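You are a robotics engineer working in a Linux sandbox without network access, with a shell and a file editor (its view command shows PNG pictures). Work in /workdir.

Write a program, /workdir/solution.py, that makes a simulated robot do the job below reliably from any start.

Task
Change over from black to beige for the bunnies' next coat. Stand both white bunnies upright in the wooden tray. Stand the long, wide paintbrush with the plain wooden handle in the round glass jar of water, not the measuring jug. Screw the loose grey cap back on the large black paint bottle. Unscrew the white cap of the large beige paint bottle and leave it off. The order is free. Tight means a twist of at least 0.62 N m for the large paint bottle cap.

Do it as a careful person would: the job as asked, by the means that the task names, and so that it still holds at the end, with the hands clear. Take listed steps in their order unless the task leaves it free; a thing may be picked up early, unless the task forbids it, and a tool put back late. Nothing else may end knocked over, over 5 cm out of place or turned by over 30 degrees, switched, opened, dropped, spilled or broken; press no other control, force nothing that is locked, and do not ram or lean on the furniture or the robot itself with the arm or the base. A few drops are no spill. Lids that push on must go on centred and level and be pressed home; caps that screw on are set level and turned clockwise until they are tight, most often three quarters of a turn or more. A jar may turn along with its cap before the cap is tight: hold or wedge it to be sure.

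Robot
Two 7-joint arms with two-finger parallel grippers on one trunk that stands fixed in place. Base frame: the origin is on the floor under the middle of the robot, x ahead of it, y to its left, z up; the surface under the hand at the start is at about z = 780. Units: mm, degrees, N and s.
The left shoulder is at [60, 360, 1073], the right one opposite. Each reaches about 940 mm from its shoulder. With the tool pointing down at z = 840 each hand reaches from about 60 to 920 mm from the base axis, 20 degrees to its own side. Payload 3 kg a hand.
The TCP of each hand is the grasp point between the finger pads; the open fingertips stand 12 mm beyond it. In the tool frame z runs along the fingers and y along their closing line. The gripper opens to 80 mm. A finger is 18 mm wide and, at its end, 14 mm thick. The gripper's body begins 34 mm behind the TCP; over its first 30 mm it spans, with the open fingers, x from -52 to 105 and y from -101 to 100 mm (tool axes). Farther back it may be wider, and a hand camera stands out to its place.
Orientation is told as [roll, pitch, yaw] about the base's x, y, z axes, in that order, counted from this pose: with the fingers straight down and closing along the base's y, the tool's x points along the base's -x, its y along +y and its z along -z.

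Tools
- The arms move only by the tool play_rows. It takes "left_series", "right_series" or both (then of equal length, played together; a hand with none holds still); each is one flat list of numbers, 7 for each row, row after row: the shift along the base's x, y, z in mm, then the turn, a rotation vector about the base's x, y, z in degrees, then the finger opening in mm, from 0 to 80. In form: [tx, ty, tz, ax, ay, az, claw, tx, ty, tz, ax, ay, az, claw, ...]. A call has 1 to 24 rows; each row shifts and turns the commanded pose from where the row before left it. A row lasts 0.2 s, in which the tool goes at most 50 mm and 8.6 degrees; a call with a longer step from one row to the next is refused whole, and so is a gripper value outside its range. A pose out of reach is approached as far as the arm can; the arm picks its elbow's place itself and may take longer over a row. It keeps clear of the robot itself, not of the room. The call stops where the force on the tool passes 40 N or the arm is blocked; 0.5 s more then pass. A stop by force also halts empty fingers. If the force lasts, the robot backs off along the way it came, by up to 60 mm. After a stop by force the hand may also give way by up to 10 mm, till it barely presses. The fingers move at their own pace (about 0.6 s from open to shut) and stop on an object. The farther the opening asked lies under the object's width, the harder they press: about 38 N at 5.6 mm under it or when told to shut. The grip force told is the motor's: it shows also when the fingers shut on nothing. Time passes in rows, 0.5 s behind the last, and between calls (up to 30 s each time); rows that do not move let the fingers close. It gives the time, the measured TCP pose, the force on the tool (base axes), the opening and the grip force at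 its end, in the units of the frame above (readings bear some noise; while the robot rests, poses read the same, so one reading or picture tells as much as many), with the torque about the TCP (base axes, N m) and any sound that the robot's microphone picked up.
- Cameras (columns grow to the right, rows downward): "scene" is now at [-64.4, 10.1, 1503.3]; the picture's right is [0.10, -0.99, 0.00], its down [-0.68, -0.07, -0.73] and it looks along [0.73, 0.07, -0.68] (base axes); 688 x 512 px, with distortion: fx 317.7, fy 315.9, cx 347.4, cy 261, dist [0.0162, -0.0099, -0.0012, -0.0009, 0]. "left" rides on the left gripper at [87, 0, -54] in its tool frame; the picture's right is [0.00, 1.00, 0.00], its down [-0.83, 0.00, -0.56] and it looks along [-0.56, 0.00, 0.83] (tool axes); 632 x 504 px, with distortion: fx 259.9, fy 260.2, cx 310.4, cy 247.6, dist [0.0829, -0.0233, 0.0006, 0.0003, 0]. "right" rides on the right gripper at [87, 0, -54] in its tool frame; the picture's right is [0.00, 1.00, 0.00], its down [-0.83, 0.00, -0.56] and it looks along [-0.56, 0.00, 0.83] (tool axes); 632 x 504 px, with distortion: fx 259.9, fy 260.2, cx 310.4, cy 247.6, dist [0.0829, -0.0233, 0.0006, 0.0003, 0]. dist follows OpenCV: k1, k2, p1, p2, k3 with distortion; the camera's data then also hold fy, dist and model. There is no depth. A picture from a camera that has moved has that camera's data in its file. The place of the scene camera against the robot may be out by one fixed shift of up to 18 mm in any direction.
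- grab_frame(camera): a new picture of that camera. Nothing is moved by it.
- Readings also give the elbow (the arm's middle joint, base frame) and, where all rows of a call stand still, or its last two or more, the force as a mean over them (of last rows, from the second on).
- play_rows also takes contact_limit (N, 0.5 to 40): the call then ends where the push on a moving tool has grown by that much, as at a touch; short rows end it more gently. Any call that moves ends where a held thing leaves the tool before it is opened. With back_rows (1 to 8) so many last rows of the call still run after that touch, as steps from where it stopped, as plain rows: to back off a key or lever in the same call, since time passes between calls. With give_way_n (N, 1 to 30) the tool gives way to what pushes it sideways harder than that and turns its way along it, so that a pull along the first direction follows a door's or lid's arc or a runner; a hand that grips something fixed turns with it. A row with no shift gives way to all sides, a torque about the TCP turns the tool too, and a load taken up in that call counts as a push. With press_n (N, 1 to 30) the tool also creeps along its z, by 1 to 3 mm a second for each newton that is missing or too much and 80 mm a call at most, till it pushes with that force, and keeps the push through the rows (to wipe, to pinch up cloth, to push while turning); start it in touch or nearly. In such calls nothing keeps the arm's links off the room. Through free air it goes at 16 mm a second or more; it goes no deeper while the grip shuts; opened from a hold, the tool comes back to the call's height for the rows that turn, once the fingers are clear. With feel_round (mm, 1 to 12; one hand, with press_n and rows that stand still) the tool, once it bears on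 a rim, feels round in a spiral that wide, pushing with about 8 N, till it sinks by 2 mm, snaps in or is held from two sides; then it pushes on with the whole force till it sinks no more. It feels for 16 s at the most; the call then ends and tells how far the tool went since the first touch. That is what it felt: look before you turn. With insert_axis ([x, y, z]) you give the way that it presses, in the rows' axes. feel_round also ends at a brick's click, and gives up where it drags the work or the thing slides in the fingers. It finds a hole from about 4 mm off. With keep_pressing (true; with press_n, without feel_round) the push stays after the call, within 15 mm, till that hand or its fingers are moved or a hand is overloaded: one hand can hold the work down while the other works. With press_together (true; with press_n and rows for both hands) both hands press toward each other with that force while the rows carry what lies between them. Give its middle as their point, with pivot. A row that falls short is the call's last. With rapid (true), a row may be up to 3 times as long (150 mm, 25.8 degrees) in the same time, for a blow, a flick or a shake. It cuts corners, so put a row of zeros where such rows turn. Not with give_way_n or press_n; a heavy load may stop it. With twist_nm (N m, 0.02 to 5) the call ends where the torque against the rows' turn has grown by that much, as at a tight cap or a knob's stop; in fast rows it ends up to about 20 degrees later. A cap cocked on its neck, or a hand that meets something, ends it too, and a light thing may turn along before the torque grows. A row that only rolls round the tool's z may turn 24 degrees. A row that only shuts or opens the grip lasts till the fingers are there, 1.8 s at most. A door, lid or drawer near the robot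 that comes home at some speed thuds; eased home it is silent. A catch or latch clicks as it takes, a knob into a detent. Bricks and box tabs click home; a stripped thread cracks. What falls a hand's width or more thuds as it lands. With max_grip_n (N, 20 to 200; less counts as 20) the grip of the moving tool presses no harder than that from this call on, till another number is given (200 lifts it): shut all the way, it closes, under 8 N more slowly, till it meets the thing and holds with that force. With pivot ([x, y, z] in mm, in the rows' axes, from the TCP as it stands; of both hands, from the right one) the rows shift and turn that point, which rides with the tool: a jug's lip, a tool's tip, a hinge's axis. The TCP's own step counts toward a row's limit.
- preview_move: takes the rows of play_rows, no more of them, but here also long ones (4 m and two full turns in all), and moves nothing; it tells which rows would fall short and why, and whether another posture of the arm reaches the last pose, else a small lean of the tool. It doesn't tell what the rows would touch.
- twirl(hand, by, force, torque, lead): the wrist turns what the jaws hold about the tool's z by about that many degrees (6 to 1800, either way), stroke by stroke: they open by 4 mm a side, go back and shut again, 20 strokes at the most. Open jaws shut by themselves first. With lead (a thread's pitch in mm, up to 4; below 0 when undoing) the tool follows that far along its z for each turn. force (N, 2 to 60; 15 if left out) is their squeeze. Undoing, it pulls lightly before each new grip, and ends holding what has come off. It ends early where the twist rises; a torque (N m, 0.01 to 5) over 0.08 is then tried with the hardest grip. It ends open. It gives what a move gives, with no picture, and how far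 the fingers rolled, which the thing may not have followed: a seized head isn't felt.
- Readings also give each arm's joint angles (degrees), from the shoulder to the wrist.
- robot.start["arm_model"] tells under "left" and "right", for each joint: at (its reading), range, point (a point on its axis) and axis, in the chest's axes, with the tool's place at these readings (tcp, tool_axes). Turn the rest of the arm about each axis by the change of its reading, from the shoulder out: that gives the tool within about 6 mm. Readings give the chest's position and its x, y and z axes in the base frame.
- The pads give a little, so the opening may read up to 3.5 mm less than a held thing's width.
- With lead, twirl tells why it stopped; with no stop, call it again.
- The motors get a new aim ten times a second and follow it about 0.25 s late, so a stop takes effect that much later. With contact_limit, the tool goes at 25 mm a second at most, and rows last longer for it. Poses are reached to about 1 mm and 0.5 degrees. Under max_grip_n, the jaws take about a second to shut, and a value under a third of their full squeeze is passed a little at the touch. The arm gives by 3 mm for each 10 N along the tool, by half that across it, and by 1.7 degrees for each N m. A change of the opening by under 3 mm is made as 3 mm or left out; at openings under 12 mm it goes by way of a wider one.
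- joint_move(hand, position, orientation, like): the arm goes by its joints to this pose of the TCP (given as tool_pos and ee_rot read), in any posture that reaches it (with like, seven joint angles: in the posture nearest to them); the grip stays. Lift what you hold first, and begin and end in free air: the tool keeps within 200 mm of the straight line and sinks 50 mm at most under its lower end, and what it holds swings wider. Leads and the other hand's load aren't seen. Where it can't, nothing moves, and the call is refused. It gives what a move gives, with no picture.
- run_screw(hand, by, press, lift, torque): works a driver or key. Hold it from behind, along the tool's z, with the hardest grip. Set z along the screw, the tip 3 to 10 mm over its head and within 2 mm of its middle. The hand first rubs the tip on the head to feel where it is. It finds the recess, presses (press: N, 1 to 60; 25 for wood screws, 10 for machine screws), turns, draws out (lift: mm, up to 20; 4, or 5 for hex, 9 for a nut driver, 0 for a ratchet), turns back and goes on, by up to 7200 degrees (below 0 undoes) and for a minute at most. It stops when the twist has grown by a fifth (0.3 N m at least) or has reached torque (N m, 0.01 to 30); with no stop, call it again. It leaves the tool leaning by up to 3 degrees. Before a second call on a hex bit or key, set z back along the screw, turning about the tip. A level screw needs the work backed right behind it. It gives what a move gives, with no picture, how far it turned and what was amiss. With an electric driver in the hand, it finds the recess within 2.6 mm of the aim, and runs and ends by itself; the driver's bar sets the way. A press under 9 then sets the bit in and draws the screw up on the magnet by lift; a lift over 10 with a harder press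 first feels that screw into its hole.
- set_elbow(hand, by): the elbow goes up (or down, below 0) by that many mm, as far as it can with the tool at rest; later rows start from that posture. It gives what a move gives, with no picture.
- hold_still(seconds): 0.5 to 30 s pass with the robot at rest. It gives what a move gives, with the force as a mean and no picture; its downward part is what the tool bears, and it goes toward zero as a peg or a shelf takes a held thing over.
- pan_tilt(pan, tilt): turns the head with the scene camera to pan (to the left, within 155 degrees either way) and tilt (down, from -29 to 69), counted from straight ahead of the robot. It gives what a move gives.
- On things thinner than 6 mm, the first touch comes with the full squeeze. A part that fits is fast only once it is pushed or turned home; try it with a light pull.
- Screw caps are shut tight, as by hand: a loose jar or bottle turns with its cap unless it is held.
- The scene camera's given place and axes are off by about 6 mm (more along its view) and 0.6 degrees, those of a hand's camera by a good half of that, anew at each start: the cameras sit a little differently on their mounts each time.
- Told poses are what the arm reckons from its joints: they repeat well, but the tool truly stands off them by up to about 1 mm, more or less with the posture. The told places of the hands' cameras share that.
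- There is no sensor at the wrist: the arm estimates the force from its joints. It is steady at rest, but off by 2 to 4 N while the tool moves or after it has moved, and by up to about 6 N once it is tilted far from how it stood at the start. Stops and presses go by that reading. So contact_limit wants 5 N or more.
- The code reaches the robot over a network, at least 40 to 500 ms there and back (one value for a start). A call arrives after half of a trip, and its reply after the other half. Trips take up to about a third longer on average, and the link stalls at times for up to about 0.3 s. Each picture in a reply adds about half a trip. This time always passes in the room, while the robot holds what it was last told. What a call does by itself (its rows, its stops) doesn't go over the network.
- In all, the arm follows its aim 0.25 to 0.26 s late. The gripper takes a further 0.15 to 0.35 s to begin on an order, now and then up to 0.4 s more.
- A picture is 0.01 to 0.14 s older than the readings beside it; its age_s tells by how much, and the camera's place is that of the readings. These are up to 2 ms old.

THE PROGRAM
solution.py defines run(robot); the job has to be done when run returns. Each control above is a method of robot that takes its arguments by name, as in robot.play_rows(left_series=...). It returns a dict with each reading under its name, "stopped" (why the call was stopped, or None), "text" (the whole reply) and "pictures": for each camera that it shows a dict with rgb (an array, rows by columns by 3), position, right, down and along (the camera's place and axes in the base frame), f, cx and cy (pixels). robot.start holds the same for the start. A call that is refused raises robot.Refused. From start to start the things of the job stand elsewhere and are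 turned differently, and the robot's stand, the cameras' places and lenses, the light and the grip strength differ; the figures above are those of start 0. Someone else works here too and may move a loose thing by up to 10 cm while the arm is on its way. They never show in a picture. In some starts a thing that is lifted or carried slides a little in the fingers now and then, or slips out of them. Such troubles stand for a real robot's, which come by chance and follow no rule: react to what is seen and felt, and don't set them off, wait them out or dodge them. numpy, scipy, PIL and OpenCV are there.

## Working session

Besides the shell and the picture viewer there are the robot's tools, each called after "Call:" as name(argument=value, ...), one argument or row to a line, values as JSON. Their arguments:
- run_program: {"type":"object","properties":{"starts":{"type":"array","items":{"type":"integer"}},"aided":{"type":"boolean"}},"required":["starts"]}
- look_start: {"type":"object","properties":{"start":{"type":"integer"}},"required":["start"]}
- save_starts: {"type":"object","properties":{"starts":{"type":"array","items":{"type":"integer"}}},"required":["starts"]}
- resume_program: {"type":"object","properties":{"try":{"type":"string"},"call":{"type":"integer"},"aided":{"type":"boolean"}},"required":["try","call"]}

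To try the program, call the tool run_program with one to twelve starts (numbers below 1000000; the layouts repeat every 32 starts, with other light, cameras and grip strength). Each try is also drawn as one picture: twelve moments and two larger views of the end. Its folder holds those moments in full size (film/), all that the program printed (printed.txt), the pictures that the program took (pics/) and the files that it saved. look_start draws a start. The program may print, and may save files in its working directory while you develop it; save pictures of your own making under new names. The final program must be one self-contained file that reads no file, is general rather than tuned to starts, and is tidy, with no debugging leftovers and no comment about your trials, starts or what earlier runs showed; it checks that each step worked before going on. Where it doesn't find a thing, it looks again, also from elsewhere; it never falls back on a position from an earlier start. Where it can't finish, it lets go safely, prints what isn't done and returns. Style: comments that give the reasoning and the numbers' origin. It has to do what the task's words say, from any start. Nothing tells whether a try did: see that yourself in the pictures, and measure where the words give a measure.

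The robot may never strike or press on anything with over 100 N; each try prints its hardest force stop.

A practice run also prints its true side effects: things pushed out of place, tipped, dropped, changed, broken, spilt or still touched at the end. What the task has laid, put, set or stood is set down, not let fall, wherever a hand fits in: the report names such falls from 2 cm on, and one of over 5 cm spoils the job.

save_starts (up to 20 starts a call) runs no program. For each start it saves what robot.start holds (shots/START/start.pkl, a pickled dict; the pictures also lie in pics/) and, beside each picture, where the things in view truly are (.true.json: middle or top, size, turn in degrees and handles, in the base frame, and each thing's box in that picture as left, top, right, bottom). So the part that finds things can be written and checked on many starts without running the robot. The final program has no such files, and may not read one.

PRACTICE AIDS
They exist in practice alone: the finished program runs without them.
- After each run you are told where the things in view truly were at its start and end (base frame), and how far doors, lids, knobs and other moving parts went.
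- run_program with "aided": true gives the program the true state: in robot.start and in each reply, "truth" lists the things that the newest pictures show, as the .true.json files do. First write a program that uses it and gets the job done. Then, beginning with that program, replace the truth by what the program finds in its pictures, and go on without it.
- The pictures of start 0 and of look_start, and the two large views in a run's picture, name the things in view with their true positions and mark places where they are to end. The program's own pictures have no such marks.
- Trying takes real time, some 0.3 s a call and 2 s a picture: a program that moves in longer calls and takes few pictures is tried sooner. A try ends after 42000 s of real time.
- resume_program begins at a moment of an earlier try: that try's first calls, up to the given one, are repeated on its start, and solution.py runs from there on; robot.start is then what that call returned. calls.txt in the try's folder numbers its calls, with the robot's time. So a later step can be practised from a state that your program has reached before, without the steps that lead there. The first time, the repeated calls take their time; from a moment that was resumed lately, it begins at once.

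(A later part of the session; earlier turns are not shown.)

```bash
cd /workdir && wc -l src/*.py dev/*.py && cat src/p0.py src/p1.py src/p2.py
```

```text
    93 src/p0.py
   153 src/p1.py
   382 src/p2.py
   205 src/p3.py
   183 src/p4.py
   458 src/p5.py
    51 dev/base.py
    18 dev/bunviews.py
    29 dev/calib.py
    18 dev/cam.py
    10 dev/clut.py
    43 dev/colours.py
     7 dev/data.py
    18 dev/e1.py
    32 dev/e2.py
    25 dev/e3.py
    58 dev/e4.py
    33 dev/e5.py
     6 dev/e6.py
    20 dev/e7.py
    21 dev/e8.py
    20 dev/e9.py
     2 dev/ed.py
    23 dev/evalp.py
    44 dev/fitbun.py
    36 dev/fitbun2.py
    37 dev/fitbun3.py
    40 dev/kin.py
    21 dev/layouts.py
    54 dev/lib.py
    54 dev/motion0.py
    17 dev/pads.py
    17 dev/pads2.py
    35 dev/pads3.py
    44 dev/plan.py
    18 dev/rests.py
    16 dev/t.py
    68 dev/tail.py
  2409 total
"""Change the paint over from black to beige.

Both bunnies go into the tray, the grey cap is screwed onto the black bottle, the
white cap comes off the beige bottle and the wide brush is stood in the water jar.

Things are found with the hand cameras by matching simple models of their colours
and outlines. Every grasp is chosen from a family of grasps by how much room it
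leaves round the hand and how far the joints stay from their limits. A step that
goes wrong raises Trouble; the hands then let go, the bench is surveyed again and
the step is begun anew.

Units are mm, degrees and N. A pose is a 4 x 4 matrix in the base frame.
"""
from contextlib import suppress
from functools import cached_property
from itertools import product

import cv2
import numpy as np
from scipy import ndimage
from scipy.optimize import minimize
from scipy.spatial.transform import Rotation

TABLE = 780.0                       # height of the bench top
OPEN = 80.0                         # widest opening of the fingers
DOWN = np.diag([-1.0, 1.0, -1.0])   # tool axes with the fingers straight down
UP = np.array([0.0, 0.0, 1.0])


class Trouble(Exception):
    """A step did not go as planned."""


# ------------------------------------------------------------------ geometry

def turn(x=0.0, y=0.0, z=0.0):
    """Rotation matrix of a rotation vector in degrees."""
    return Rotation.from_rotvec([x, y, z], degrees=True).as_matrix()


def turn_between(a, b):
    """Rotation vector in degrees that takes the axes of pose a to those of b."""
    return Rotation.from_matrix(b[:3, :3] @ a[:3, :3].T).as_rotvec(degrees=True)


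def pose(place=(0, 0, 0), axes=np.eye(3)):
    matrix = np.eye(4)
    matrix[:3, :3], matrix[:3, 3] = axes, place
    return matrix


def raised(start, by):
    return pose(by * UP) @ start


def upright_tool(xy, z, yaw):
    return pose([xy[0], xy[1], z], turn(z=yaw) @ DOWN)


def apply(matrix, points):
    return np.asarray(points) @ matrix[:3, :3].T + matrix[:3, 3]


def unit(vectors):
    vectors = np.asarray(vectors, float)
    return vectors / np.maximum(np.linalg.norm(vectors, axis=-1, keepdims=True), 1e-9)


def heading(degrees):
    """Level unit vector(s) with that azimuth."""
    angle = np.radians(degrees)
    return np.stack([np.cos(angle), np.sin(angle), 0 * angle], -1)


def azimuth(vector):
    return np.degrees(np.arctan2(vector[1], vector[0]))


def apart(a, b):
    """Level distance between two poses."""
    return np.linalg.norm(a[:2, 3] - b[:2, 3])


def lean_of(axis):
    """Rotation vector of the shortest turn that takes the vertical to this axis."""
    return unit(np.cross(UP, axis)) * np.degrees(np.arccos(np.clip(axis[2], -1, 1)))


def grid(*axes):
    """All combinations of the given coordinates, one point a row."""
    return np.stack(np.meshgrid(*axes, indexing="ij"), -1).reshape(-1, len(axes))


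# ------------------------------------------------------------------- pictures

# A hand camera's nominal pose in the tool frame (columns: right, down, along).
MOUNT = pose([87, 0, -54], np.array([[0, -0.827, -0.562], [1, 0, 0], [0, -0.562, 0.827]]))

# Sharp edges of the dark pad at +y with the fingers open, in the tool frame, as
# measured in hand pictures. Each runs with the dark side to its right.
PAD_EDGES = [((9, 40.5, 9.3), (9, 48, 9.3)), ((9, 49, 8), (9, 49, -4.5)),
             ((6, 48.4, -5), (-8, 48.4, -5)), ((-9, 47.5, -4.8), (-9, 41.5, -4.8)),
             ((-9, 40.6, -3.5), (-9, 40.3, -0.5)), ((-8, 39.9, 9.8), (-4, 39.8, 10.2))]


# Tints (see View.tints) of the materials, and how far light and shade move them.
TINTS = {
    "plaster": ((-0.20, 0.015, -0.050), (0.30, 0.022, 0.022)),
    "grey": ((-0.22, -0.070, 0.050), (0.25, 0.028, 0.024)),
    "white": ((-0.10, 0.000, -0.010), (0.25, 0.030, 0.030)),
    "shade": ((-0.50, 0.000, -0.010), (0.20, 0.030, 0.030)),
    "water": ((-0.30, -0.050, 0.003), (0.25, 0.022, 0.022)),
    "pine": ((-0.15, 0.070, -0.170), (0.30, 0.040, 0.060)),
    "bamboo": ((-0.35, 0.145, -0.290), (0.30, 0.050, 0.080)),
    "beige": ((-0.60, 0.160, -0.270), (0.35, 0.080, 0.140)),
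    "brown": ((-2.30, 0.420, -0.900), (0.70, 0.200, 0.400)),
    "teal": ((-1.10, -0.650, -0.080), (0.50, 0.300, 0.120)),
    "black": ((-2.90, 0.000, 0.000), (0.80, 0.400, 0.400)),
}


def sample(image, pixels):
    """Bilinear look-up of an image at an array (rows, columns, 2) of pixel places."""
    return np.concatenate([cv2.remap(image, pixels[i:i + 30000], None, cv2.INTER_LINEAR)
                           for i in range(0, len(pixels), 30000)])      # remap's size limit


class View:
    """A hand camera's picture, freed of lens distortion, and the pose it was taken from."""

    def __init__(self, picture, tool, opening, mount=MOUNT, load=()):
        self.lens = np.array([[picture["f"], 0, picture["cx"]],
                              [0, picture.get("fy", picture["f"]), picture["cy"]], [0, 0, 1]])
        self.size = picture["rgb"].shape[1::-1]
        maps = cv2.initUndistortRectifyMap(self.lens, np.array(picture.get("dist", [0.0] * 5)),
                                           None, self.lens, self.size, cv2.CV_32FC1)
        self.rgb = cv2.remap(np.ascontiguousarray(picture["rgb"]), *maps, cv2.INTER_CUBIC)
        self.inside = cv2.remap(np.ones(self.size[::-1], np.uint8), *maps, cv2.INTER_NEAREST)
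        self.tool, self.opening, self.mount, self.load = tool, opening, mount, load
        self.likeness = {}

    @property
    def eye(self):
        return apply(self.tool, self.mount[:3, 3])

    def pixels(self, points, shifts=np.zeros((1, 3))):
        """Pixel places (shift, point, 2) of points of the base frame, moved by each shift."""
        matrix = self.lens @ (self.tool @ self.mount)[:3, :3].T
        rays = (((points - self.eye) @ matrix.T).astype(np.float32)
                + (shifts @ matrix.T).astype(np.float32)[:, None])
        return np.clip(rays[..., :2] / np.maximum(rays[..., 2:], 1e-3), -9999, 9999)

    @cached_property
    def clear(self):
        """1 where the picture shows the room, 0 where it shows the hand or its load."""
        mask, gap = self.inside.copy(), self.opening / 2
        parts = [grid([-19, 19], [-60, 60], [-33, -50]), grid([12, 19], [-104, 104], [-33, -36])]
        for side in (1, -1):
            tip = grid([-9, 9], side * np.array([gap, gap + 14]), [-6, 10])
            root = grid([-11, 11], side * np.array([gap + 4, gap + 27]), [-34])
            parts += [tip, np.vstack([tip[::2], root])]
        for corners in [*parts, *self.load]:
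            outline = cv2.convexHull(self.pixels(apply(self.tool, corners))[0].astype(np.int32))
            cv2.fillConvexPoly(mask, outline, 0)
        return cv2.erode(mask, np.ones((9, 9), np.uint8)).astype(np.float32)

    @cached_property
    def tints(self):
        """Log brightness, redness and blueness, all nought for the bare bench."""
        logs = np.log(cv2.GaussianBlur(self.rgb + np.float32(8), (0, 0), 1.0))
        red, green, blue = logs.transpose(2, 0, 1)
        tints = np.dstack([logs.mean(2), red - green, blue - green])
        # The bench is the bulk of what is light and nearly grey, whatever the colour cast.
        shown = tints[::4, ::4][self.clear[::4, ::4] > 0]
        pale = shown[np.abs(shown[:, 1] - shown[:, 2]) < 0.3]
        pale = pale if len(pale) else shown
        return tints - np.median(pale[pale[:, 0] >= np.percentile(pale[:, 0], 40)], 0)

    def like(self, material):
        """How much each pixel looks like the material (0 to 1), and self.clear."""
        if material not in self.likeness:
            middle, spread = np.float32(TINTS[material])
            match = np.exp(-0.5 * (((self.tints - middle) / spread) ** 2).sum(2))
            self.likeness[material] = np.dstack([match * self.clear, self.clear])
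        return self.likeness[material]

    @cached_property
    def bare(self):
        """1 in the wide, smooth, bench-coloured parts of the picture."""
        light, red, blue = cv2.GaussianBlur(self.tints, (0, 0), 1.2).transpose(2, 0, 1)
        slope = np.hypot(cv2.Sobel(light, -1, 1, 0), cv2.Sobel(light, -1, 0, 1)) / 8
        plain = (light > -0.7) & (np.hypot(red, blue) < 0.035) & (slope < 0.018) & (self.clear > 0)
        _, labels, stats, _ = cv2.connectedComponentsWithStats(np.uint8(plain), connectivity=4)
        return np.uint8(plain & (stats[labels, cv2.CC_STAT_AREA] > 15000))

    @cached_property
    def edges(self):
        """Edge strength times (cos, sin) of twice the edge normal's angle, and self.clear.

        Twice the angle makes light-to-dark and dark-to-light alike. Strength is
        taken against the surroundings, so that the faint rim of a white thing
        counts nearly as much as print on a label.
        """
        image = cv2.GaussianBlur(np.log(self.rgb + np.float32(40)), (0, 0), 0.9)
        dx, dy = (cv2.Sobel(image, -1, *order) for order in ((1, 0), (0, 1)))
        cos, sin = (dx * dx - dy * dy).sum(2), (2 * dx * dy).sum(2)
        strength = np.sqrt(np.hypot(cos, sin)) + 1e-6
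        grain = np.median(strength[self.clear > 0])
        weight = self.clear / strength / (cv2.GaussianBlur(strength, (0, 0), 3) + 2.5 * grain)
        return np.dstack([cos * weight, sin * weight, self.clear])


def calibrate_mount(views):
    """Find where a hand camera really sits from where it shows the open finger pads."""
    steps = np.linspace(0, 1, 6)[:, None]
    points = np.vstack([np.array(a) + steps * np.subtract(b, a) for a, b in PAD_EDGES])
    ahead = points + np.repeat([unit(np.subtract(b, a)) for a, b in PAD_EDGES], len(steps), 0)
    both = np.vstack([points, points * [1, -1, 1], ahead, ahead * [1, -1, 1]])
    count = 2 * len(points)
    # The median over several pictures blurs the background away and keeps the pads.
    grey = np.median([view.rgb.mean(2) for view in views], 0).astype(np.float32)
    lens = views[0].lens

    def mount_of(change):
        return pose(MOUNT[:3, 3] + change[:3], turn(*change[3:]) @ MOUNT[:3, :3])

    def cost(change, image):
        rays = apply(np.linalg.inv(mount_of(change)), both) @ lens.T
        at = rays[:, :2] / rays[:, 2:]
        normal = unit(at[count:] - at[:count])[:, ::-1] * [1, -1]
        normal[count // 2:] *= -1
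        light, dark = ndimage.map_coordinates(
            image, np.moveaxis([at[:count] + normal, at[:count] - normal], 2, 0)[::-1], order=1)
        # The mounts scatter by some 2.5 mm and 0.35 degrees.
        prior = np.sum((change / np.repeat([2.5, 0.35], 3)) ** 2)
        return -np.mean(np.tanh((light - dark) / 60)) + 0.0005 * prior

    steps = np.arange(-8, 8.1, 1.6)
    coarse = cv2.GaussianBlur(grey, (0, 0), 2.5)
    change = min((np.r_[shift, 0, 0, 0] for shift in grid(steps, steps, steps)),
                 key=lambda c: cost(c, coarse))
    for image in (coarse, cv2.GaussianBlur(grey, (0, 0), 1.0)):
        change = minimize(cost, change, (image,), "BFGS", options={"eps": 0.01}).x
    return mount_of(change)


# --------------------------------------------------------------------- shapes
# Sizes were measured in rectified close views. A shape's origin is under its middle.

def ring(radius, z, count=12):
    return radius * heading(np.arange(count) * 360 / count) + z * UP


def strokes(corners, pitch=4.0):
    """Points along a polyline, and the step from each to the next."""
    points, steps = [], []
    for a, b in zip(np.array(corners, float), np.array(corners[1:], float)):
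        count = int(np.ceil(np.linalg.norm(b - a) / pitch))
        points.append(a + (np.arange(count)[:, None] + 0.5) / count * (b - a))
        steps.append(np.tile((b - a) / count, (count, 1)))
    return np.vstack(points), np.vstack(steps)


class Shape:
    """What a kind of thing looks like and how much room it takes.

    probes: (material, points, bulge, weight). The material shows (or, with a weight
        below nought, does not show) that far from the points towards the camera.
    balls: rows of x, y, z, radius that together fill the thing's top side.
    """
    rests = [np.eye(4)]     # the ways it can lie on the bench
    yaws = [0]              # the turns about the vertical that look different
    pitch = 5               # grid pitch of the search by colour
    turned_probes = False   # whether the search by colour has to try the yaws too
    reach = 14              # how far from a spot of the right colour the outline may lie
    play = 3.5              # how far two sightings of it may differ if it has not moved

    def __init__(self, probes, balls, least):
        self.probes, self.balls, self.least = probes, np.array(balls, float), least

    def outline(self, eye):
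        """Points on the edges that show from the eye, and a step along the edge at each."""
        raise NotImplementedError


class Round(Shape):
    """A thing with a vertical axis: whole rings, rings whose near half shows, and a wall."""
    reach = 32      # there are no yaws to try, so a wide search is cheap

    def __init__(self, whole, near, wall, probes, least):
        self.whole, self.near, self.wall = whole, near, wall
        radius, _, top = wall
        level = max(top, *(z for _, z in whole)) - 11
        middles = np.vstack([ring(radius - 11, level), ring(radius / 4, level, 3)])
        super().__init__(probes, np.insert(middles, 3, 11, axis=1), least)

    def outline(self, eye):
        lines = []
        for radius, z in self.whole:
            lines.append(strokes(radius * heading(np.linspace(0, 360, 37)) + z * UP, 99))
        radius, foot, top = self.wall
        reach = np.linalg.norm(eye[:2])
        if reach > radius + 5:
            half = np.degrees(np.arccos(radius / reach))
            rim = heading(azimuth(eye) + np.linspace(-half, half, 15))
            lines += [strokes(r * rim + z * UP, 99) for r, z in self.near]
            lines += [strokes([radius * u + foot * UP, radius * u + top * UP]) for u in rim[[0, -1]]]
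        return [np.vstack(part) for part in zip(*lines)]


class Tray(Shape):
    FLOOR = 5
    yaws, pitch, turned_probes = np.arange(0, 180, 6), 10, True
    play = 12       # the outline may settle on the inner or the outer edge of the rim

    def __init__(self):
        self.rim = self.frame(149, 74, 21, 6)
        super().__init__(
< truncated lines 359-369 >
...lf.rim


class Brush(Shape):
    """x runs towards the bristles: pale handle to 70, ferrule to 107, pale bristles."""
    TIP, AXIS = 130, 5.5
    yaws, pitch, turned_probes = np.arange(0, 360, 3), 4, True
    play = 12       # along its length there is little to go by

    def __init__(self, placing=np.eye(4), least=(0.6, 0.45)):
        line, steps = strokes([(-128, 0, 3), (self.TIP, 0, 7)], 5)
        self.radii = np.interp(line[:, 0], [-128, -60, 20, 100, 130], [2.5, 4.8, 6.5, 6.5, 7])
        self.line, self.steps, self.placing = apply(placing, line), steps @ placing[:3, :3].T, placing
        probes = [("pine", grid([-110, -90, -45, -25, -5, 15, 55], [0], [self.AXIS]), 0.75),
                  ("pine", grid([114, 123], [0], [self.AXIS]), 0.25),
                  ("pine", grid([-145, 82, 97, 145], [0], [self.AXIS]), -0.8),
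                  ("white", grid([-70, 0, 70], [-20, 20], [0]), 0.4),
                  ("pine", grid([-70, 0, 70], [-20, 20], [0]), -0.7)]
        super().__init__([(material, apply(placing, at), 0, weight) for material, at, weight in probes],
                         np.c_[self.line, self.radii], least)

    @classmethod
    def standing(cls, tip, slope):
        """Its pose with the tip at a place and the handle rising at that slope."""
        return pose(tip, turn(y=slope)) @ pose([-cls.TIP, 0, -cls.AXIS])

    def outline(self, eye):
        aside = unit(np.cross(self.steps, eye - self.line)) * self.radii[:, None]
        lines = [(self.line + aside, self.steps), (self.line - aside, self.steps)]
        lines += [strokes(apply(self.placing, [(x, -7, 8), (x, 7, 8)]), 3) for x in (71, 107, self.TIP)]
        return [np.vstack(part) for part in zip(*lines)]


class Bunny(Shape):
    """A bunny as ellipsoids; x runs from its nose to its tail."""
    PARTS = np.array([  # middle, half axes, rotation vector
        [5.8, 0, 11.2, 20.4, 17.3, 17.2, 0, -10, 0],        # body
        [-12.7, 0, 31.3, 14.9, 13.6, 11.6, 0, -20, 0],      # head
        [-1.1, -3.5, 47.3, 6.4, 3.7, 12.7, -3, 1, 4],       # upright ear
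        [3.2, 4.1, 41.8, 6, 3.9, 10, -10, 31, -15],         # bent ear
        [7.6, 0.3, 45.2, 5.9, 8.9, 3.8, -11, 28, 26],
        [-9.4, 12.2, 4.9, 10.1, 4.8, 5.6, 0, -8, -5],       # feet
        [-9.4, -12.2, 4.9, 10.1, 4.8, 5.6, 0, -8, 5],
        [24.4, 0, 14.8, 4.9, 5.6, 4.8, 0, 0, 0]])           # tail
    # The directions that point down where that model lies stably: on its base, on
    # either side and on its face.
    DOWNS = [(0, 0, -1), (0.1, 0.97, 0.21), (0.1, -0.96, 0.26), (-0.95, 0, -0.31)]
    yaws = np.arange(0, 360, 15)

    def __init__(self):
        self.middles = self.PARTS[:, :3]
        self.forms = np.array([turn(*part[6:]) * part[3:6] for part in self.PARTS])
        self.inverses = np.linalg.inv(self.forms)
        self.rests = [np.eye(4)]
        for down in unit(self.DOWNS[1:]):
            axes = turn(*lean_of(-down)).T
            depth = np.max(self.middles @ down + np.linalg.norm(down @ self.forms, axis=1))
            self.rests.append(pose([*-(axes @ [0, 0, 25])[:2], depth], axes))
        super().__init__(
            [("plaster", ring(7, 20, 5), 0, 1), ("plaster", ring(52, 10), 0, -1)],
            np.c_[self.middles, self.PARTS[:, 3:6].max(1)], least=(0.15, 0.3))

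    def outline(self, eye):
        # In the space where an ellipsoid is the unit ball its outline is a great circle.
        sight = unit(np.einsum("kij,kj->ki", self.inverses, eye - self.middles))
        a = unit(np.cross(sight, [0.3, 0.5, 0.1]))
        b = np.cross(sight, a)
        part = np.repeat(np.arange(len(a)), np.round(self.PARTS[:, 3:6].sum(1) * 0.7).astype(int))
        pitch = 2 * np.pi / np.bincount(part)[part, None]
        angle = np.cumsum(pitch, 0)
        cos, sin, forms = np.cos(angle), np.sin(angle), self.forms[part]
        points = self.middles[part] + np.einsum("nij,nj->ni", forms, cos * a[part] + sin * b[part])
        steps = pitch * np.einsum("nij,nj->ni", forms, cos * b[part] - sin * a[part])
        local = np.einsum("kij,nkj->nki", self.inverses, points[:, None] - self.middles)
        nearest = local + np.maximum(0, -(local * sight).sum(2))[..., None] * sight
        shows = (np.linalg.norm(nearest, axis=2).min(1) > 0.999) & (points[:, 2] > 0)
        return points[shows], steps[shows]


def cap_shape(material):
    around = ("shade", ring(27, 0), 0, 1) if material == "white" else (material, ring(42, 24), 0, -0.7)
    return Round(whole=[(24.5, 22)], near=[(26.5, 0)], wall=(26, 2, 21), least=(0.4, 0.55),
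                 probes=[(material, ring(13, 24, 8), 0, 1), around])


def bottle_shape(paint, cap=None):
    """A large bottle: the paint's colour on the label, a teal band above it, a mouth or a cap."""
    other, mouth = ("beige", "black") if paint == "black" else ("black", "brown")
    label = grid([0], [0], [40, 60, 80])
    probes = [(paint, label, 25, 0.4), (other, label, 25, -0.4), (paint, ring(50, 50), 0, -0.5),
              ("teal", grid([0], [0], [104, 114]), 25, 0.4),
              (cap or mouth, ring(9, 150 if cap else 143, 6), 0, 0.4)]
    return Round(whole=[(24, 150)] if cap else [(17.5, 143)], near=[(25.5, 99), (25.5, 119)],
                 wall=(25.5, 10, 147 if cap else 122), probes=probes, least=(0.35, 0.6))


BUNNY, TRAY, BRUSH = Bunny(), Tray(), Brush()
WET_BRUSH = Brush(Brush.standing([33, 0, 8], 56), least=(0.25, 0.6))    # as it rests in the jar
GREY_CAP, WHITE_CAP = cap_shape("grey"), cap_shape("white")
BLACK_OPEN, BLACK_CAPPED = bottle_shape("black"), bottle_shape("black", "grey")
BEIGE_OPEN, BEIGE_CAPPED = bottle_shape("beige"), bottle_shape("beige", "white")
# The jar shows both sides of its lip, the water's edge and its foot.
JAR = Round(whole=[(38, 96), (34, 93), (37.5, 44)], near=[(40.5, 4)], wall=(40.5, 10, 80),
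            probes=[("water", ring(18, 44, 8), 0, 1), ("water", ring(60, 44), 0, -0.7)],
            least=(0.25, 0.55))


# ------------------------------------------------------------- finding things

def colour_scores(probes, views, place, shifts):
    """How well the colours fit a shape at the place, moved by each of the shifts."""
    score = np.zeros(len(shifts))
    for material, points, bulge, weight in probes:
        sums = np.zeros((len(shifts), 2))
        for view in views:
            towards = unit((view.eye - place[:3, 3] - shifts) * [1, 1, 0]) * bulge
            pixels = view.pixels(apply(place, points), shifts + towards)
            sums += sample(view.like(material), pixels).mean(1)
        score += weight * sums[:, 0] / np.maximum(sums[:, 1], 0.6)
    return score


def edge_scores(shape, views, place, shifts):
    """Mean strength of the edges that run along a shape's outline, for each shift."""
    total, seen, most = np.zeros(len(shifts)), np.zeros(len(shifts)), 1e-9
    for view in views:
        points, steps = shape.outline(apply(np.linalg.inv(place), view.eye))
        at, ahead = view.pixels(apply(place, np.vstack([points, points + steps / 4]))).reshape(2, -1, 2)
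        shows = sample(view.clear, at[None])[0]
        if shows.mean() < 0.3:
            continue
        dx, dy = (ahead - at).T
        length = np.hypot(dx, dy) + 1e-6
        field = sample(view.edges, view.pixels(apply(place, points), shifts))
        total -= field[..., 0] @ ((dx * dx - dy * dy) / length) + field[..., 1] @ (2 * dx * dy / length)
        seen += field[..., 2] @ length
        most = max(most, 0.7 * length[shows > 0].mean() * len(length))
    return total / np.maximum(seen, most)


class Sighting:
    """A shape at a place: its spot on the bench, its yaw and the way that it lies."""

    def __init__(self, shape, spot, yaw=0.0, rest=0, colour=0.0, edges=0.0):
        self.shape, self.spot, self.yaw, self.rest = shape, np.array(spot, float), yaw, rest
        self.colour, self.edges = colour, edges

    @property
    def footing(self):
        return pose(self.spot, turn(z=self.yaw))

    @property
    def pose(self):
        return self.footing @ self.shape.rests[self.rest]

    @property
    def balls(self):
        return np.c_[apply(self.pose, self.shape.balls[:, :3]), self.shape.balls[:, 3]]

    @property
    def score(self):
        return self.colour + self.edges

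    @property
    def sure(self):
        return self.colour > self.shape.least[0] and self.edges > self.shape.least[1]

    def gap(self, other):
        return np.linalg.norm((self.spot - other.spot)[:2])


def best_near(guess, views, reach, pitch, yaws, rests):
    """The best match on a grid round a guess, over the given yaws and ways to lie."""
    steps = np.arange(-reach, reach + pitch / 2, pitch)
    shifts, shape, best, colours = grid(steps, steps, [0]), guess.shape, None, None
    for yaw, rest in product(yaws, rests):
        trial = Sighting(shape, guess.spot, yaw, rest)
        if colours is None or shape.turned_probes:
            colours = colour_scores(shape.probes, views, trial.footing, shifts)
        edges = edge_scores(shape, views, trial.pose, shifts)
        # Colour tells roughly where the thing is; the edges tell exactly.
        merit = edges + colours * (1 if shape.turned_probes else 0.3)
        i = merit.argmax()
        if best is None or merit[i] > best[0]:
            best = merit[i], Sighting(shape, guess.spot + shifts[i], yaw, rest, colours[i], edges[i])
    return best[1]


def polish(guess, views, reach=4.0):
    """Close in on the best match near a guess, to a quarter of a millimetre."""
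    yaws = guess.shape.yaws
    swing = (yaws[1] - yaws[0]) / 3 if len(yaws) > 1 else 0
    for reach, pitch in ((reach, 1), (1.5, 0.5), (0.5, 0.25)):
        turns = sorted({guess.yaw + swing * pitch * k for k in range(-2, 3)})
        guess = best_near(guess, views, reach, pitch, turns, [guess.rest])
    return guess


def search(shape, views, spots, floor, count=8):
    """Sightings of a shape, best first. Colour picks a few of the spots; edges judge them."""
    spots = np.c_[spots, floor(spots)]
    if shape.turned_probes:
        material, points = shape.probes[0][:2]
        middle = [(material, points.mean(0, keepdims=True) * UP, 0, 1)]
        spots = spots[colour_scores(middle, views, pose(), spots) > 0.25]
    if not len(spots):
        return []
    yaws = shape.yaws if shape.turned_probes else [0]
    scores = np.array([colour_scores(shape.probes, views, pose(axes=turn(z=yaw)), spots)
                       for yaw in yaws])
    found = []
    for _ in range(count):
        k, i = np.unravel_index(scores.argmax(), scores.shape)
        if scores[k, i] < 0.6 * shape.least[0]:
            break
        scores[:, np.linalg.norm(spots - spots[i], axis=1) < 30] = 0
        turns = yaws[k] + (yaws[1] - yaws[0]) * np.linspace(-2, 2, 13) if len(yaws) > 1 else shape.yaws
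        guess = Sighting(shape, spots[i])
        guesses = [best_near(guess, views, shape.reach, 2, turns, [rest])
                   for rest in range(len(shape.rests))]
        best = max((polish(guess, views) for guess in guesses), key=lambda s: s.score)
        scores[:, np.linalg.norm(spots - best.spot, axis=1) < 30] = 0
        if all(best.gap(other) > 30 or best.score > other.score for other in found):
            found = [other for other in found if best.gap(other) > 30] + [best]
    return sorted(found, key=lambda s: -s.score)


# ------------------------------------------------------------------ the bench

CELL, CORNER, CELLS = 3.0, np.array([100.0, -900.0]), (300, 630)    # the map's grid
CLUTTER_HEIGHT = 38     # that of the paint cups, which stand nearest to the work


def cell_of(points):
    """Map indices of points, as a pair of arrays."""
    index = np.round((np.asarray(points)[..., :2] - CORNER) / CELL).astype(int)
    return tuple(np.moveaxis(np.clip(index, 0, np.subtract(CELLS, 1)), -1, 0))


def disc(radius):
    return cv2.getStructuringElement(cv2.MORPH_ELLIPSE, (2 * round(radius / CELL) + 1,) * 2)


def height_map(things):
    """Heights above the bench of things that are given as balls."""
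    heights = np.zeros(CELLS, np.float32)
    balls = [ball for thing in things for ball in thing.balls]
    for x, y, z, radius in sorted(balls, key=lambda ball: ball[2] + ball[3]):
        row, column = np.round(([x, y] - CORNER) / CELL * 16).astype(int).tolist()
        cv2.circle(heights, (column, row), round(radius / CELL * 16), z + radius - TABLE, -1, shift=4)
    return heights


class Bench:
    """Where the bench top is and where it is bare, from views that look down on it."""

    def __init__(self, views):
        points = np.c_[CORNER + CELL * grid(*map(range, CELLS)), np.full(np.prod(CELLS), TABLE)]
        # One view of bare bench settles it: in the others something tall may be in the way.
        self.bare = np.max([sample(view.bare, view.pixels(points).reshape(*CELLS, 2))
                            for view in views], 0)
        closed = cv2.morphologyEx(cv2.erode(self.bare, disc(6)), cv2.MORPH_DILATE, disc(6))
        _, labels, stats, _ = cv2.connectedComponentsWithStats(closed)
        largest = np.uint8(labels == 1 + stats[1:, cv2.CC_STAT_AREA].argmax())
        top = cv2.fillConvexPoly(0 * largest, cv2.convexHull(cv2.findNonZero(largest)), 1)
        self.inset = cv2.distanceTransform(top, cv2.DIST_L2, 5) * CELL      # from the edge
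        self.clutter = np.zeros(CELLS, np.float32)

    def spots(self, pitch, around=None, reach=125):
        """Grid points on the bench, all of them or those near a place."""
        if around is None:
            spots = CORNER + grid(*(np.arange(0, CELL * n, pitch) for n in CELLS))
        else:
            steps = np.arange(-reach, reach + 1, pitch)
            spots = around[:2] + grid(steps, steps)
        return spots[self.inset[cell_of(spots)] > 12]

    def note_clutter(self, known):
        """Take what is neither bare, a known thing, nor a mere line for other things' places."""
        explained = cv2.dilate(np.uint8(height_map(known) > 0), disc(24))
        rest = np.uint8((self.bare == 0) & (self.inset > 0) & (explained == 0))
        self.clutter = np.float32(CLUTTER_HEIGHT) * cv2.dilate(cv2.erode(rest, disc(15)), disc(12))


class Room:
    """Tells how far a hand stays from what stands on the bench."""
    GAPS = (3, 6, 9, 12, 18, 24)

    def __init__(self, heights):
        grown = [cv2.dilate(heights, disc(gap)) for gap in self.GAPS]
        # Fingertips have to go almost down to the bench or to the tray's floor.
        self.tops = [TABLE + high + np.where(high > Tray.FLOOR + 1, gap, 1)
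                     for gap, high in zip(self.GAPS, grown)]

    def gaps(self, tools, points):
        """The widest of GAPS, or nought, that points of the tool frame keep at each tool pose."""
        places = points @ tools[:, :3, :3].transpose(0, 2, 1) + tools[:, None, :3, 3]
        cells = cell_of(places)
        return np.max([gap * (places[..., 2] >= top[cells]).all(1)
                       for gap, top in zip(self.GAPS, self.tops)], 0)
```

```bash
cd /workdir && cat src/p3.py src/p4.py
```

```text
# ----------------------------------------------------------------------- arms

def block(*spans):
    """Points that fill a box, at most 14 mm apart."""
    return grid(*(np.linspace(a, b, int(np.ceil(abs(b - a) / 14)) + 1) for a, b in spans))


def hand_points(opening):
    """Points that fill a hand, in its tool frame. Sizes are from pictures of the other hand."""
    parts = [block((-18, 18), (-104, 104), (-34, -62)),         # palm
             block((-25, 25), (-104, 104), (-76, -145))[::3],
             block((-44, 44), (-44, 44), (-107, -250))[::4],    # wrist
             block((-52, -30), (-15, 15), (-44, -80)),          # box on the back
             block((30, 97), (-12, 12), (-46, -80)),            # camera and its bracket
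             block((108, 108), (-12, 12), (-63, -80))]
    for z, thickness in ((12, 14), (0, 15), (-12, 19), (-24, 24)):
        finger = block((-9, 9), (opening / 2, opening / 2 + thickness), (z, z))
        parts += [finger, finger * [1, -1, 1]]
    return np.vstack(parts)


class Chain:
    """An arm's kinematics, for many postures at once."""

    def __init__(self, model, chest):
        self.at, (self.low, self.high) = np.array(model["at"]), np.transpose(model["range"])
        self.low[2], self.high[2] = -60, 60     # keeps the elbow up and away from the other arm
        self.points, self.axes = np.add(model["point"], chest), unit(model["axis"])
        self.tcp, self.tool_axes = np.add(model["tcp"], chest), np.transpose(model["tool_axes"])

    def forward(self, angles):
        """The TCP, the tool's axes, and each joint's place and axis."""
        turned, shift, points, axes = np.eye(3)[None], np.zeros((len(angles), 3)), [], []
        for point, axis, change in zip(self.points, self.axes, (angles - self.at).T):
            points.append(turned @ point + shift)
            turned = turned @ Rotation.from_rotvec(np.outer(change, axis), degrees=True).as_matrix()
            axes.append(turned @ axis)
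            shift = points[-1] - turned @ point
        return turned @ self.tcp + shift, turned @ self.tool_axes, np.stack(points, 1), np.stack(axes, 1)

    def links(self, angles):
        """Points along the middle of the forearm and the wrist, for each posture."""
        tcp, _, joints, _ = self.forward(angles)
        return np.concatenate([np.linspace(joints[:, 3], joints[:, 5], 8, axis=1),
                               np.linspace(joints[:, 6], (joints[:, 6] + tcp) / 2, 2, axis=1)], 1)

    def solve(self, tools, angles):
        """Postures for the tool poses, and the degrees left to the nearest joint limit."""
        middle, half = (self.high + self.low) / 2, (self.high - self.low) / 2
        for left in range(30, 0, -1):
            tcp, tool_axes, points, axes = self.forward(angles)
            twist = Rotation.from_matrix(tools[:, :3, :3] @ tool_axes.transpose(0, 2, 1))
            error = np.c_[(tools[:, :3, 3] - tcp) / 300, twist.as_rotvec()]     # 300 mm to a radian
            effects = np.concatenate([np.cross(axes, tcp[:, None] - points) / 300, axes], 2)
            jacobian = effects.transpose(0, 2, 1)
            # The spare joint is used to ease away from the limits, but not in the last steps.
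            ease = -0.3 * ((angles - middle) / half)[..., None] ** 5 * (left > 6)
            step = (effects @ np.linalg.solve(jacobian @ effects + 1e-3 * np.eye(6),
                                              error[..., None] - jacobian @ ease) + ease)[..., 0]
            step /= np.maximum(1, np.abs(step).max(1, keepdims=True) / 0.4)
            angles = np.clip(angles + np.degrees(step), self.low, self.high)
        reached = np.linalg.norm(error, axis=1) < 0.01
        return angles, (half - np.abs(angles - middle)).min(1) * reached


class Load:
    """A thing in the fingers: its pose in the tool frame, and the tool pose it was taken at."""

    def __init__(self, thing, tool, width, opening):
        self.shape, self.origin, self.width, self.opening = thing.shape, tool, width, opening
        self.pose = np.linalg.inv(tool) @ thing.pose

    @property
    def hulls(self):
        """A cloud of points round each of its balls, in the tool frame."""
        ways = unit(grid(*[[-1, 0, 1]] * 3))
        return [apply(self.pose, ball[:3] + ball[3] * ways) for ball in self.shape.balls]


class Arm:
    """One arm. Every move is reckoned from the measured pose, so errors do not add up."""

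    def __init__(self, robot, name):
        self.robot, self.name, self.readings = robot, name, robot.start
        self.side = 1 if name == "left" else -1
        self.chain = Chain(robot.start["arm_model"][name], robot.start["chest position"])
        self.shoulder = self.chain.points[0]
        self.parking = upright_tool([400, 500 * self.side], 1060, 0)
        self.mount, self.claw, self.load = MOUNT, OPEN, None
        self.failed = []        # tool poses that it did not get to

    def read(self, key):
        return np.array(self.readings[f"{self.name}_{key}"], float)

    @property
    def pose(self):
        axes = Rotation.from_euler("xyz", self.read("ee_rot"), degrees=True).as_matrix()
        return pose(self.read("tool_pos"), axes @ DOWN)

    @property
    def points(self):
        """The hand and its load, in the tool frame."""
        return np.vstack([hand_points(self.read("opening")), *(self.load.hulls if self.load else [])])

    @property
    def balls(self):
        """The hand and the forearm as an obstacle to the other arm."""
        hand, links = apply(self.pose, self.points), self.chain.links(self.read("joint angles")[None])[0]
        return [(*point, 8) for point in hand] + [(*point, 60) for point in links[:-1]]

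    def coordinates(self, tool):
        """Place, lean and yaw of a pose; the yaw is unwrapped to what the last joint allows."""
        lean = lean_of(-tool[:3, 2])
        yaw = azimuth(turn(*lean).T @ -tool[:3, 0])
        middle = azimuth(tool[:3, 3] - self.shoulder) - 45 * self.side      # of its travel
        return np.r_[tool[:3, 3], lean, middle + (yaw - middle + 180) % 360 - 180]

    def postures(self, tools):
        """Postures with the elbow up and their joint travel left, which is nought if out of reach."""
        seeds = []
        for tool in tools:
            way = azimuth(tool[:3, 3] - self.shoulder)
            seeds.append([-self.side * way, 20, 0, 110, 0, 80,
                          self.side * (self.coordinates(tool)[6] - way)])
        angles, margins = self.chain.solve(tools, np.array(seeds))
        # The last joint turns 164 degrees either way from -45; more would take a swung elbow.
        return angles, np.clip(164 - np.abs(np.array(seeds)[:, 6] + 45), 0, margins)

    def path(self, start, goal, step):
        """Poses from start to goal, at most step mm and 7 degrees apart (a row allows 8.6)."""
        a, b = self.coordinates(start), self.coordinates(goal)
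        count = max(1, np.linalg.norm((b - a)[:3]) / step, np.linalg.norm((b - a)[3:]) / 7)
        return np.array([pose(at[:3], turn(*at[3:6]) @ turn(z=at[6]) @ DOWN)
                         for at in np.linspace(a, b, int(np.ceil(count)) + 1)])

    def play(self, rows, **limits):
        """Play rows of shift and turn; returns why they were stopped, or None."""
        for first in range(0, len(rows), 24):
            series = [float(value) for row in rows[first:first + 24] for value in (*row, self.claw)]
            self.readings = self.robot.play_rows(**{f"{self.name}_series": series}, **limits)
            if self.readings["stopped"]:
                break
        opening = self.read("opening")
        if self.load and opening < 3:
            self.load = None
            raise Trouble(f"the load slipped out of the {self.name} hand")
        if self.load and opening < self.load.width - 5:
            self.load.width = opening
            raise Trouble(f"the load slid half out of the {self.name} hand")
        return self.readings["stopped"]

    def feel(self, goal, step, **limits):
        """Move towards a pose; returns why the move was stopped, or None."""
        path = self.path(self.pose, goal, step)
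        rows = [[*(b - a)[:3, 3], *turn_between(a, b)] for a, b in zip(path, path[1:])]
        return self.play(rows + [[0] * 6] * 2, **limits)       # two still rows to settle

    def move(self, goal, step=40, **limits):
        """Move to a pose through what ought to be free air."""
        stopped = self.feel(goal, step, **limits)
        if not stopped and np.linalg.norm((self.pose - goal)[:3, 3]) > 1.5:
            stopped = self.feel(goal, step, **limits)       # rows carry over an earlier push
        off = np.linalg.norm((self.pose - goal)[:3, 3]), np.linalg.norm(turn_between(self.pose, goal))
        if stopped or off[0] > 6 or off[1] > 4:
            self.failed.append(goal)
            raise Trouble(f"the {self.name} hand did not get to its goal: {stopped or 'it fell short'}")

    def grip(self, opening):
        """Open or shut the fingers; returns the opening that they get to."""
        self.claw, self.load = opening, None
        self.play([[0] * 6] * 4)
        return float(self.read("opening"))

    def twist(self, degrees, count, sink=0, **limits):
        """Sink, turn about the vertical, and return how far it went and why it was stopped."""
        before, rows = self.pose, np.zeros((count, 6))
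        rows[0, 2], rows[:, 5] = -sink, degrees / count
        stopped = self.play(rows, **limits)
        return turn_between(before, self.pose)[2], stopped

    def swing(self, goal, like):
        """Go to a pose by the joints, in the posture nearest to the given one."""
        angles = Rotation.from_matrix(goal[:3, :3] @ DOWN).as_euler("xyz", degrees=True)
        self.readings = self.robot.joint_move(hand=self.name, position=goal[:3, 3].tolist(),
                                              orientation=angles.tolist(), like=like.tolist())

    def straighten(self):
        """Bring the spare joint back, for under rows it drifts from move to move.

        In stages of 22 degrees the tool strays by no more than 5 mm meanwhile.
        """
        tool, now = self.pose, self.read("joint angles")
        best, margin = self.postures(tool[None])
        off = np.abs(best - now).max()
        if off > 15 and margin[0]:
            with suppress(self.robot.Refused):      # the arm then goes on as it is
                for like in np.linspace(now, best[0], int(np.ceil(off / 22)) + 1)[1:]:
                    self.swing(tool, like)

    def snap(self):
        picture = self.robot.grab_frame(camera=self.name)["pictures"][self.name]
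        return View(picture, self.pose, float(self.read("opening")), self.mount,
                    self.load.hulls if self.load else ())


# ------------------------------------------------------------------- planning

HOVER = 55          # a hand comes in and leaves along its fingers for this far
STROKE = 72         # degrees of one turn of the wrist: 24 slow rows
CAP_GRIP = 924      # TCP height for turning a cap, which spans 907 to 931 when it is on
BACK = pose([0, 0, -HOVER])


class Grasp:
    """A tool pose in a thing's own frame.

    The fingers come in at the given opening and should then shut to about the width.
    The cost is in the points that merits() gives.
    """

    def __init__(self, tool, opening, width, cost):
        self.pose, self.opening, self.width, self.cost = tool, opening, width, cost


def bunny_grasps(bunny):
    """Upright: across the head, with the palm just over the ears, or else from nose to tail.

    Lying: round the body, along the axis that it has to be turned about.
    """
    grasps = []
    for facing in (DOWN, turn(z=180) @ DOWN):
        if bunny.rest:
            rest = BUNNY.rests[bunny.rest]
            axis = np.abs(rest[2, :2]).argmin()
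            middle, yaw = apply(rest, [2, 0, 21]), azimuth(rest[:, axis]) + 90
            for lean in range(-60, 61, 5):
                tool = pose([*middle[:2], max(middle[2], 18)], turn(z=yaw) @ turn(y=lean) @ facing)
                grasps.append(Grasp(np.linalg.inv(rest) @ tool, OPEN, (54, 34)[axis], 0))
            continue
        for twist, lean, roll in product((-24, -12, 0, 12, 24), range(-30, 31, 15), (-15, 0, 15)):
            tool = pose([-12, 0, 29], turn(z=twist) @ turn(y=lean) @ turn(x=roll) @ facing)
            grasps.append(Grasp(tool, 56, 26, abs(twist) / 6 + abs(lean) / 6 + abs(roll) / 3))
        for lean in range(-30, 31, 15):
            tool = pose([1, 0, 28], turn(z=90) @ turn(y=lean) @ facing)
            grasps.append(Grasp(tool, OPEN, 54, 18 + abs(lean) / 6))
    return grasps


def cap_grasps(_):
    """Round the wall, with the fingertips 4 mm above the lower rim."""
    return [Grasp(pose([0, 0, 16 + abs(lean) / 15], turn(z=yaw) @ turn(y=lean) @ DOWN), 72, 51, abs(lean) / 2)
            for yaw, lean in product(range(0, 360, 12), range(-30, 31, 15))]


def brush_grasps(_):
    """On the handle, best 165 mm from the tip and so well out of the jar, the camera to its end."""
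    return [Grasp(pose([Brush.TIP - reach, 0, 13.5 + abs(lean) / 10], turn(y=lean) @ DOWN), 36, 9,
                  abs(reach - 165) / 6 + abs(lean) / 3)
            for reach, lean in product(range(65, 246, 10), range(-30, 31, 15))]


def holding_pose(bottle, way):
    """A hand round a bottle's waist, coming from that azimuth with its camera underneath.

    At this height and 20 degrees of dip the camera clears the bench and the palm
    clears the other hand's fingers by about 10 mm each. The TCP stays 5 mm short
    of the axis to keep the palm off the bottle.
    """
    axes = turn(z=way + 180) @ turn(y=-70) @ DOWN
    return pose(bottle.spot + 5 * heading(way) + 93 * UP, axes)


def tray_places(tray, others):
    """Upright poses on the tray's floor, best off its middle so that two bunnies fit."""
    places = []
    for along, across in product((-90, -60, -30, 30, 60, 90), (-16, 0, 16)):
        spot = apply(tray.pose, [along, across, Tray.FLOOR])
        if all(np.linalg.norm((spot - other.spot)[:2]) > 75 for other in others):
            cost = abs(abs(along) - 60) / 10 + abs(across) / 4
            places += [(pose(spot, turn(z=yaw)), cost) for yaw in range(0, 360, 30)]
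    return places


def jar_places(jar):
    """Poses of the brush in the jar, its tip at the foot of the wall.

    It comes to rest on the far lip 34 degrees from the vertical; a little steeper
    keeps it off the lip until it is let go.
    """
    return [(pose(jar.spot, turn(z=way)) @ Brush.standing([26, 0, 8], slope), (66 - slope) / 2)
            for way, slope in product(range(0, 360, 10), (60, 66))]


def spare_places(thing, bench, room):
    """Poses for a thing on bare bench, the nearer to where it is now the better.

    A lying bunny has to turn by more than the hand can lean without touching the
    bench, so it may be set down up to 20 degrees short of upright: it rocks onto
    its base from 35. Failing that it is moved as it lies.
    """
    spots = np.insert(bench.spots(25), 2, TABLE, axis=1)
    bare = (bench.inset > 60) & (cv2.erode(bench.bare, disc(36)) > 0)
    spots = spots[bare[cell_of(spots)] & (room.gaps(np.array([pose(at) for at in spots]), ring(40, 2)) > 12)]
    ways = [(thing.shape.rests[thing.rest], 30 if thing.rest else 0)]
    if thing.rest:
        hinge = unit(np.cross(thing.pose[2, :3], UP))
        ways += [(pose(17 * np.sin(np.radians(tilt)) * UP, turn(*tilt * hinge)), tilt / 2)
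                 for tilt in (5, 10, 15, 20)]
    away = np.linalg.norm(spots - thing.spot, axis=1)
    places = [(pose(spots[i], turn(z=yaw)) @ way, cost + away[i] / 20)
              for i in np.argsort(away)[:60:3] for yaw in range(0, 360, 30) for way, cost in ways]
    clear = room.gaps(np.array([place for place, _ in places]), thing.shape.balls[:, :3] * [1, 1, 0] + 9 * UP)
    return [entry for entry, gap in zip(places, clear) if gap > 12 or thing.shape is not BRUSH]


def merits(arm, tools, opening, room):
    """Points for each tool pose: for room round the hand on its way in, and for joint travel left.

    A pose that touches something or is nearly out of reach gets minus infinity;
    one with all the room that counts gets nought.
    """
    hand = hand_points(opening)
    gaps, merit = room.gaps(tools, np.vstack([hand, apply(BACK, hand)])), np.full(len(tools), -np.inf)
    free = np.flatnonzero(gaps)
    if len(free):
        margins = arm.postures(tools[free])[1]
        points = 96 / Room.GAPS[-1] - 96 / gaps[free] + np.minimum(margins - 25, 0) / 2
        merit[free] = np.where(margins > 8, points, -np.inf)
    for failed in arm.failed:
        merit -= 15 * (np.linalg.norm((tools - failed)[:, :3] * [150, 150, 1, 1], axis=(1, 2)) < 70)
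    return merit - np.maximum(0, -arm.side * tools[:, 1, 3]) / 15      # each arm to its own side


def best_place(arm, places, held, opening, room):
    """The best of places (poses and costs) for a thing held so: its merit and the tool pose."""
    tools = np.array([place for place, _ in places]) @ np.linalg.inv(held)
    merit = merits(arm, tools, opening, room) - [cost for _, cost in places]
    return merit.max(), tools[merit.argmax()]


def best_grasp(arms, thing, grasps, places, room):
    """The merit, arm and grasp that do best at both ends of a transfer."""
    ranked, best, good = [], (-np.inf, None, None), 0
    for arm, opening in product(arms, {grasp.opening for grasp in grasps}):
        alike = [grasp for grasp in grasps if grasp.opening == opening]
        found = merits(arm, thing.pose @ np.array([grasp.pose for grasp in alike]), opening, room)
        ranked += [(merit - grasp.cost, arm, grasp) for merit, grasp in zip(found, alike)]
    for merit, arm, grasp in sorted(ranked, key=lambda entry: -entry[0])[:80]:
        if not places or merit <= best[0] + 2 or good == 12:
            break
        placing = best_place(arm, places, np.linalg.inv(grasp.pose), grasp.opening, room)[0]
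        good += placing > -15
        if merit + placing > best[0]:
            best = merit + placing, arm, grasp
    return best


def best_hold(arms, bottle, cap, room):
    """The arm that holds a bottle, the arm that turns its cap, and the holder's azimuth.

    If the cap lies on the bench, the turner has to fetch it past the holder.
    """
    best, choice = -np.inf, None
    for holder, turner in (arms, arms[::-1]):
        ways = holder.side * np.arange(15, 181, 7.5)
        holding = np.array([holding_pose(bottle, way) for way in ways])
        turning = [np.array([upright_tool(bottle.spot, CAP_GRIP, way + end) for way in ways])
                   for end in (-STROKE / 2, STROKE / 2)]
        merit = np.min([merits(holder, tools, OPEN, room) for tools in (holding, raised(holding @ BACK, 150))]
                       + [merits(turner, tools, OPEN, room) for tools in turning], 0)
        merit -= np.abs(np.abs(ways) - 85) / 8      # straight from the side is the easiest way in
        links = holder.chain.links(holder.postures(holding)[0])
        if cap:
            turning.append(upright_tool(cap.spot, 800, azimuth(cap.spot - turner.shoulder))[None])
            near = [np.linalg.norm((apply(tool, hand_points(OPEN)) - cap.spot)[:, :2], axis=1).min()
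                    for tool in holding]
            merit -= np.maximum(0, np.subtract(150, near)) / 3
        for tools in turning:
            others = turner.chain.links(turner.postures(tools)[0])
            between = np.linalg.norm(links[:, :, None] - others[:, None], axis=3).min((1, 2))
            merit -= np.maximum(0, 170 - between) / 2       # links are some 120 mm thick
        if merit.max() > best:
            best, choice = merit.max(), (holder, turner, ways[merit.argmax()])
    if choice is None:
        raise Trouble("there is no room to hold the bottle")
    return choice
```

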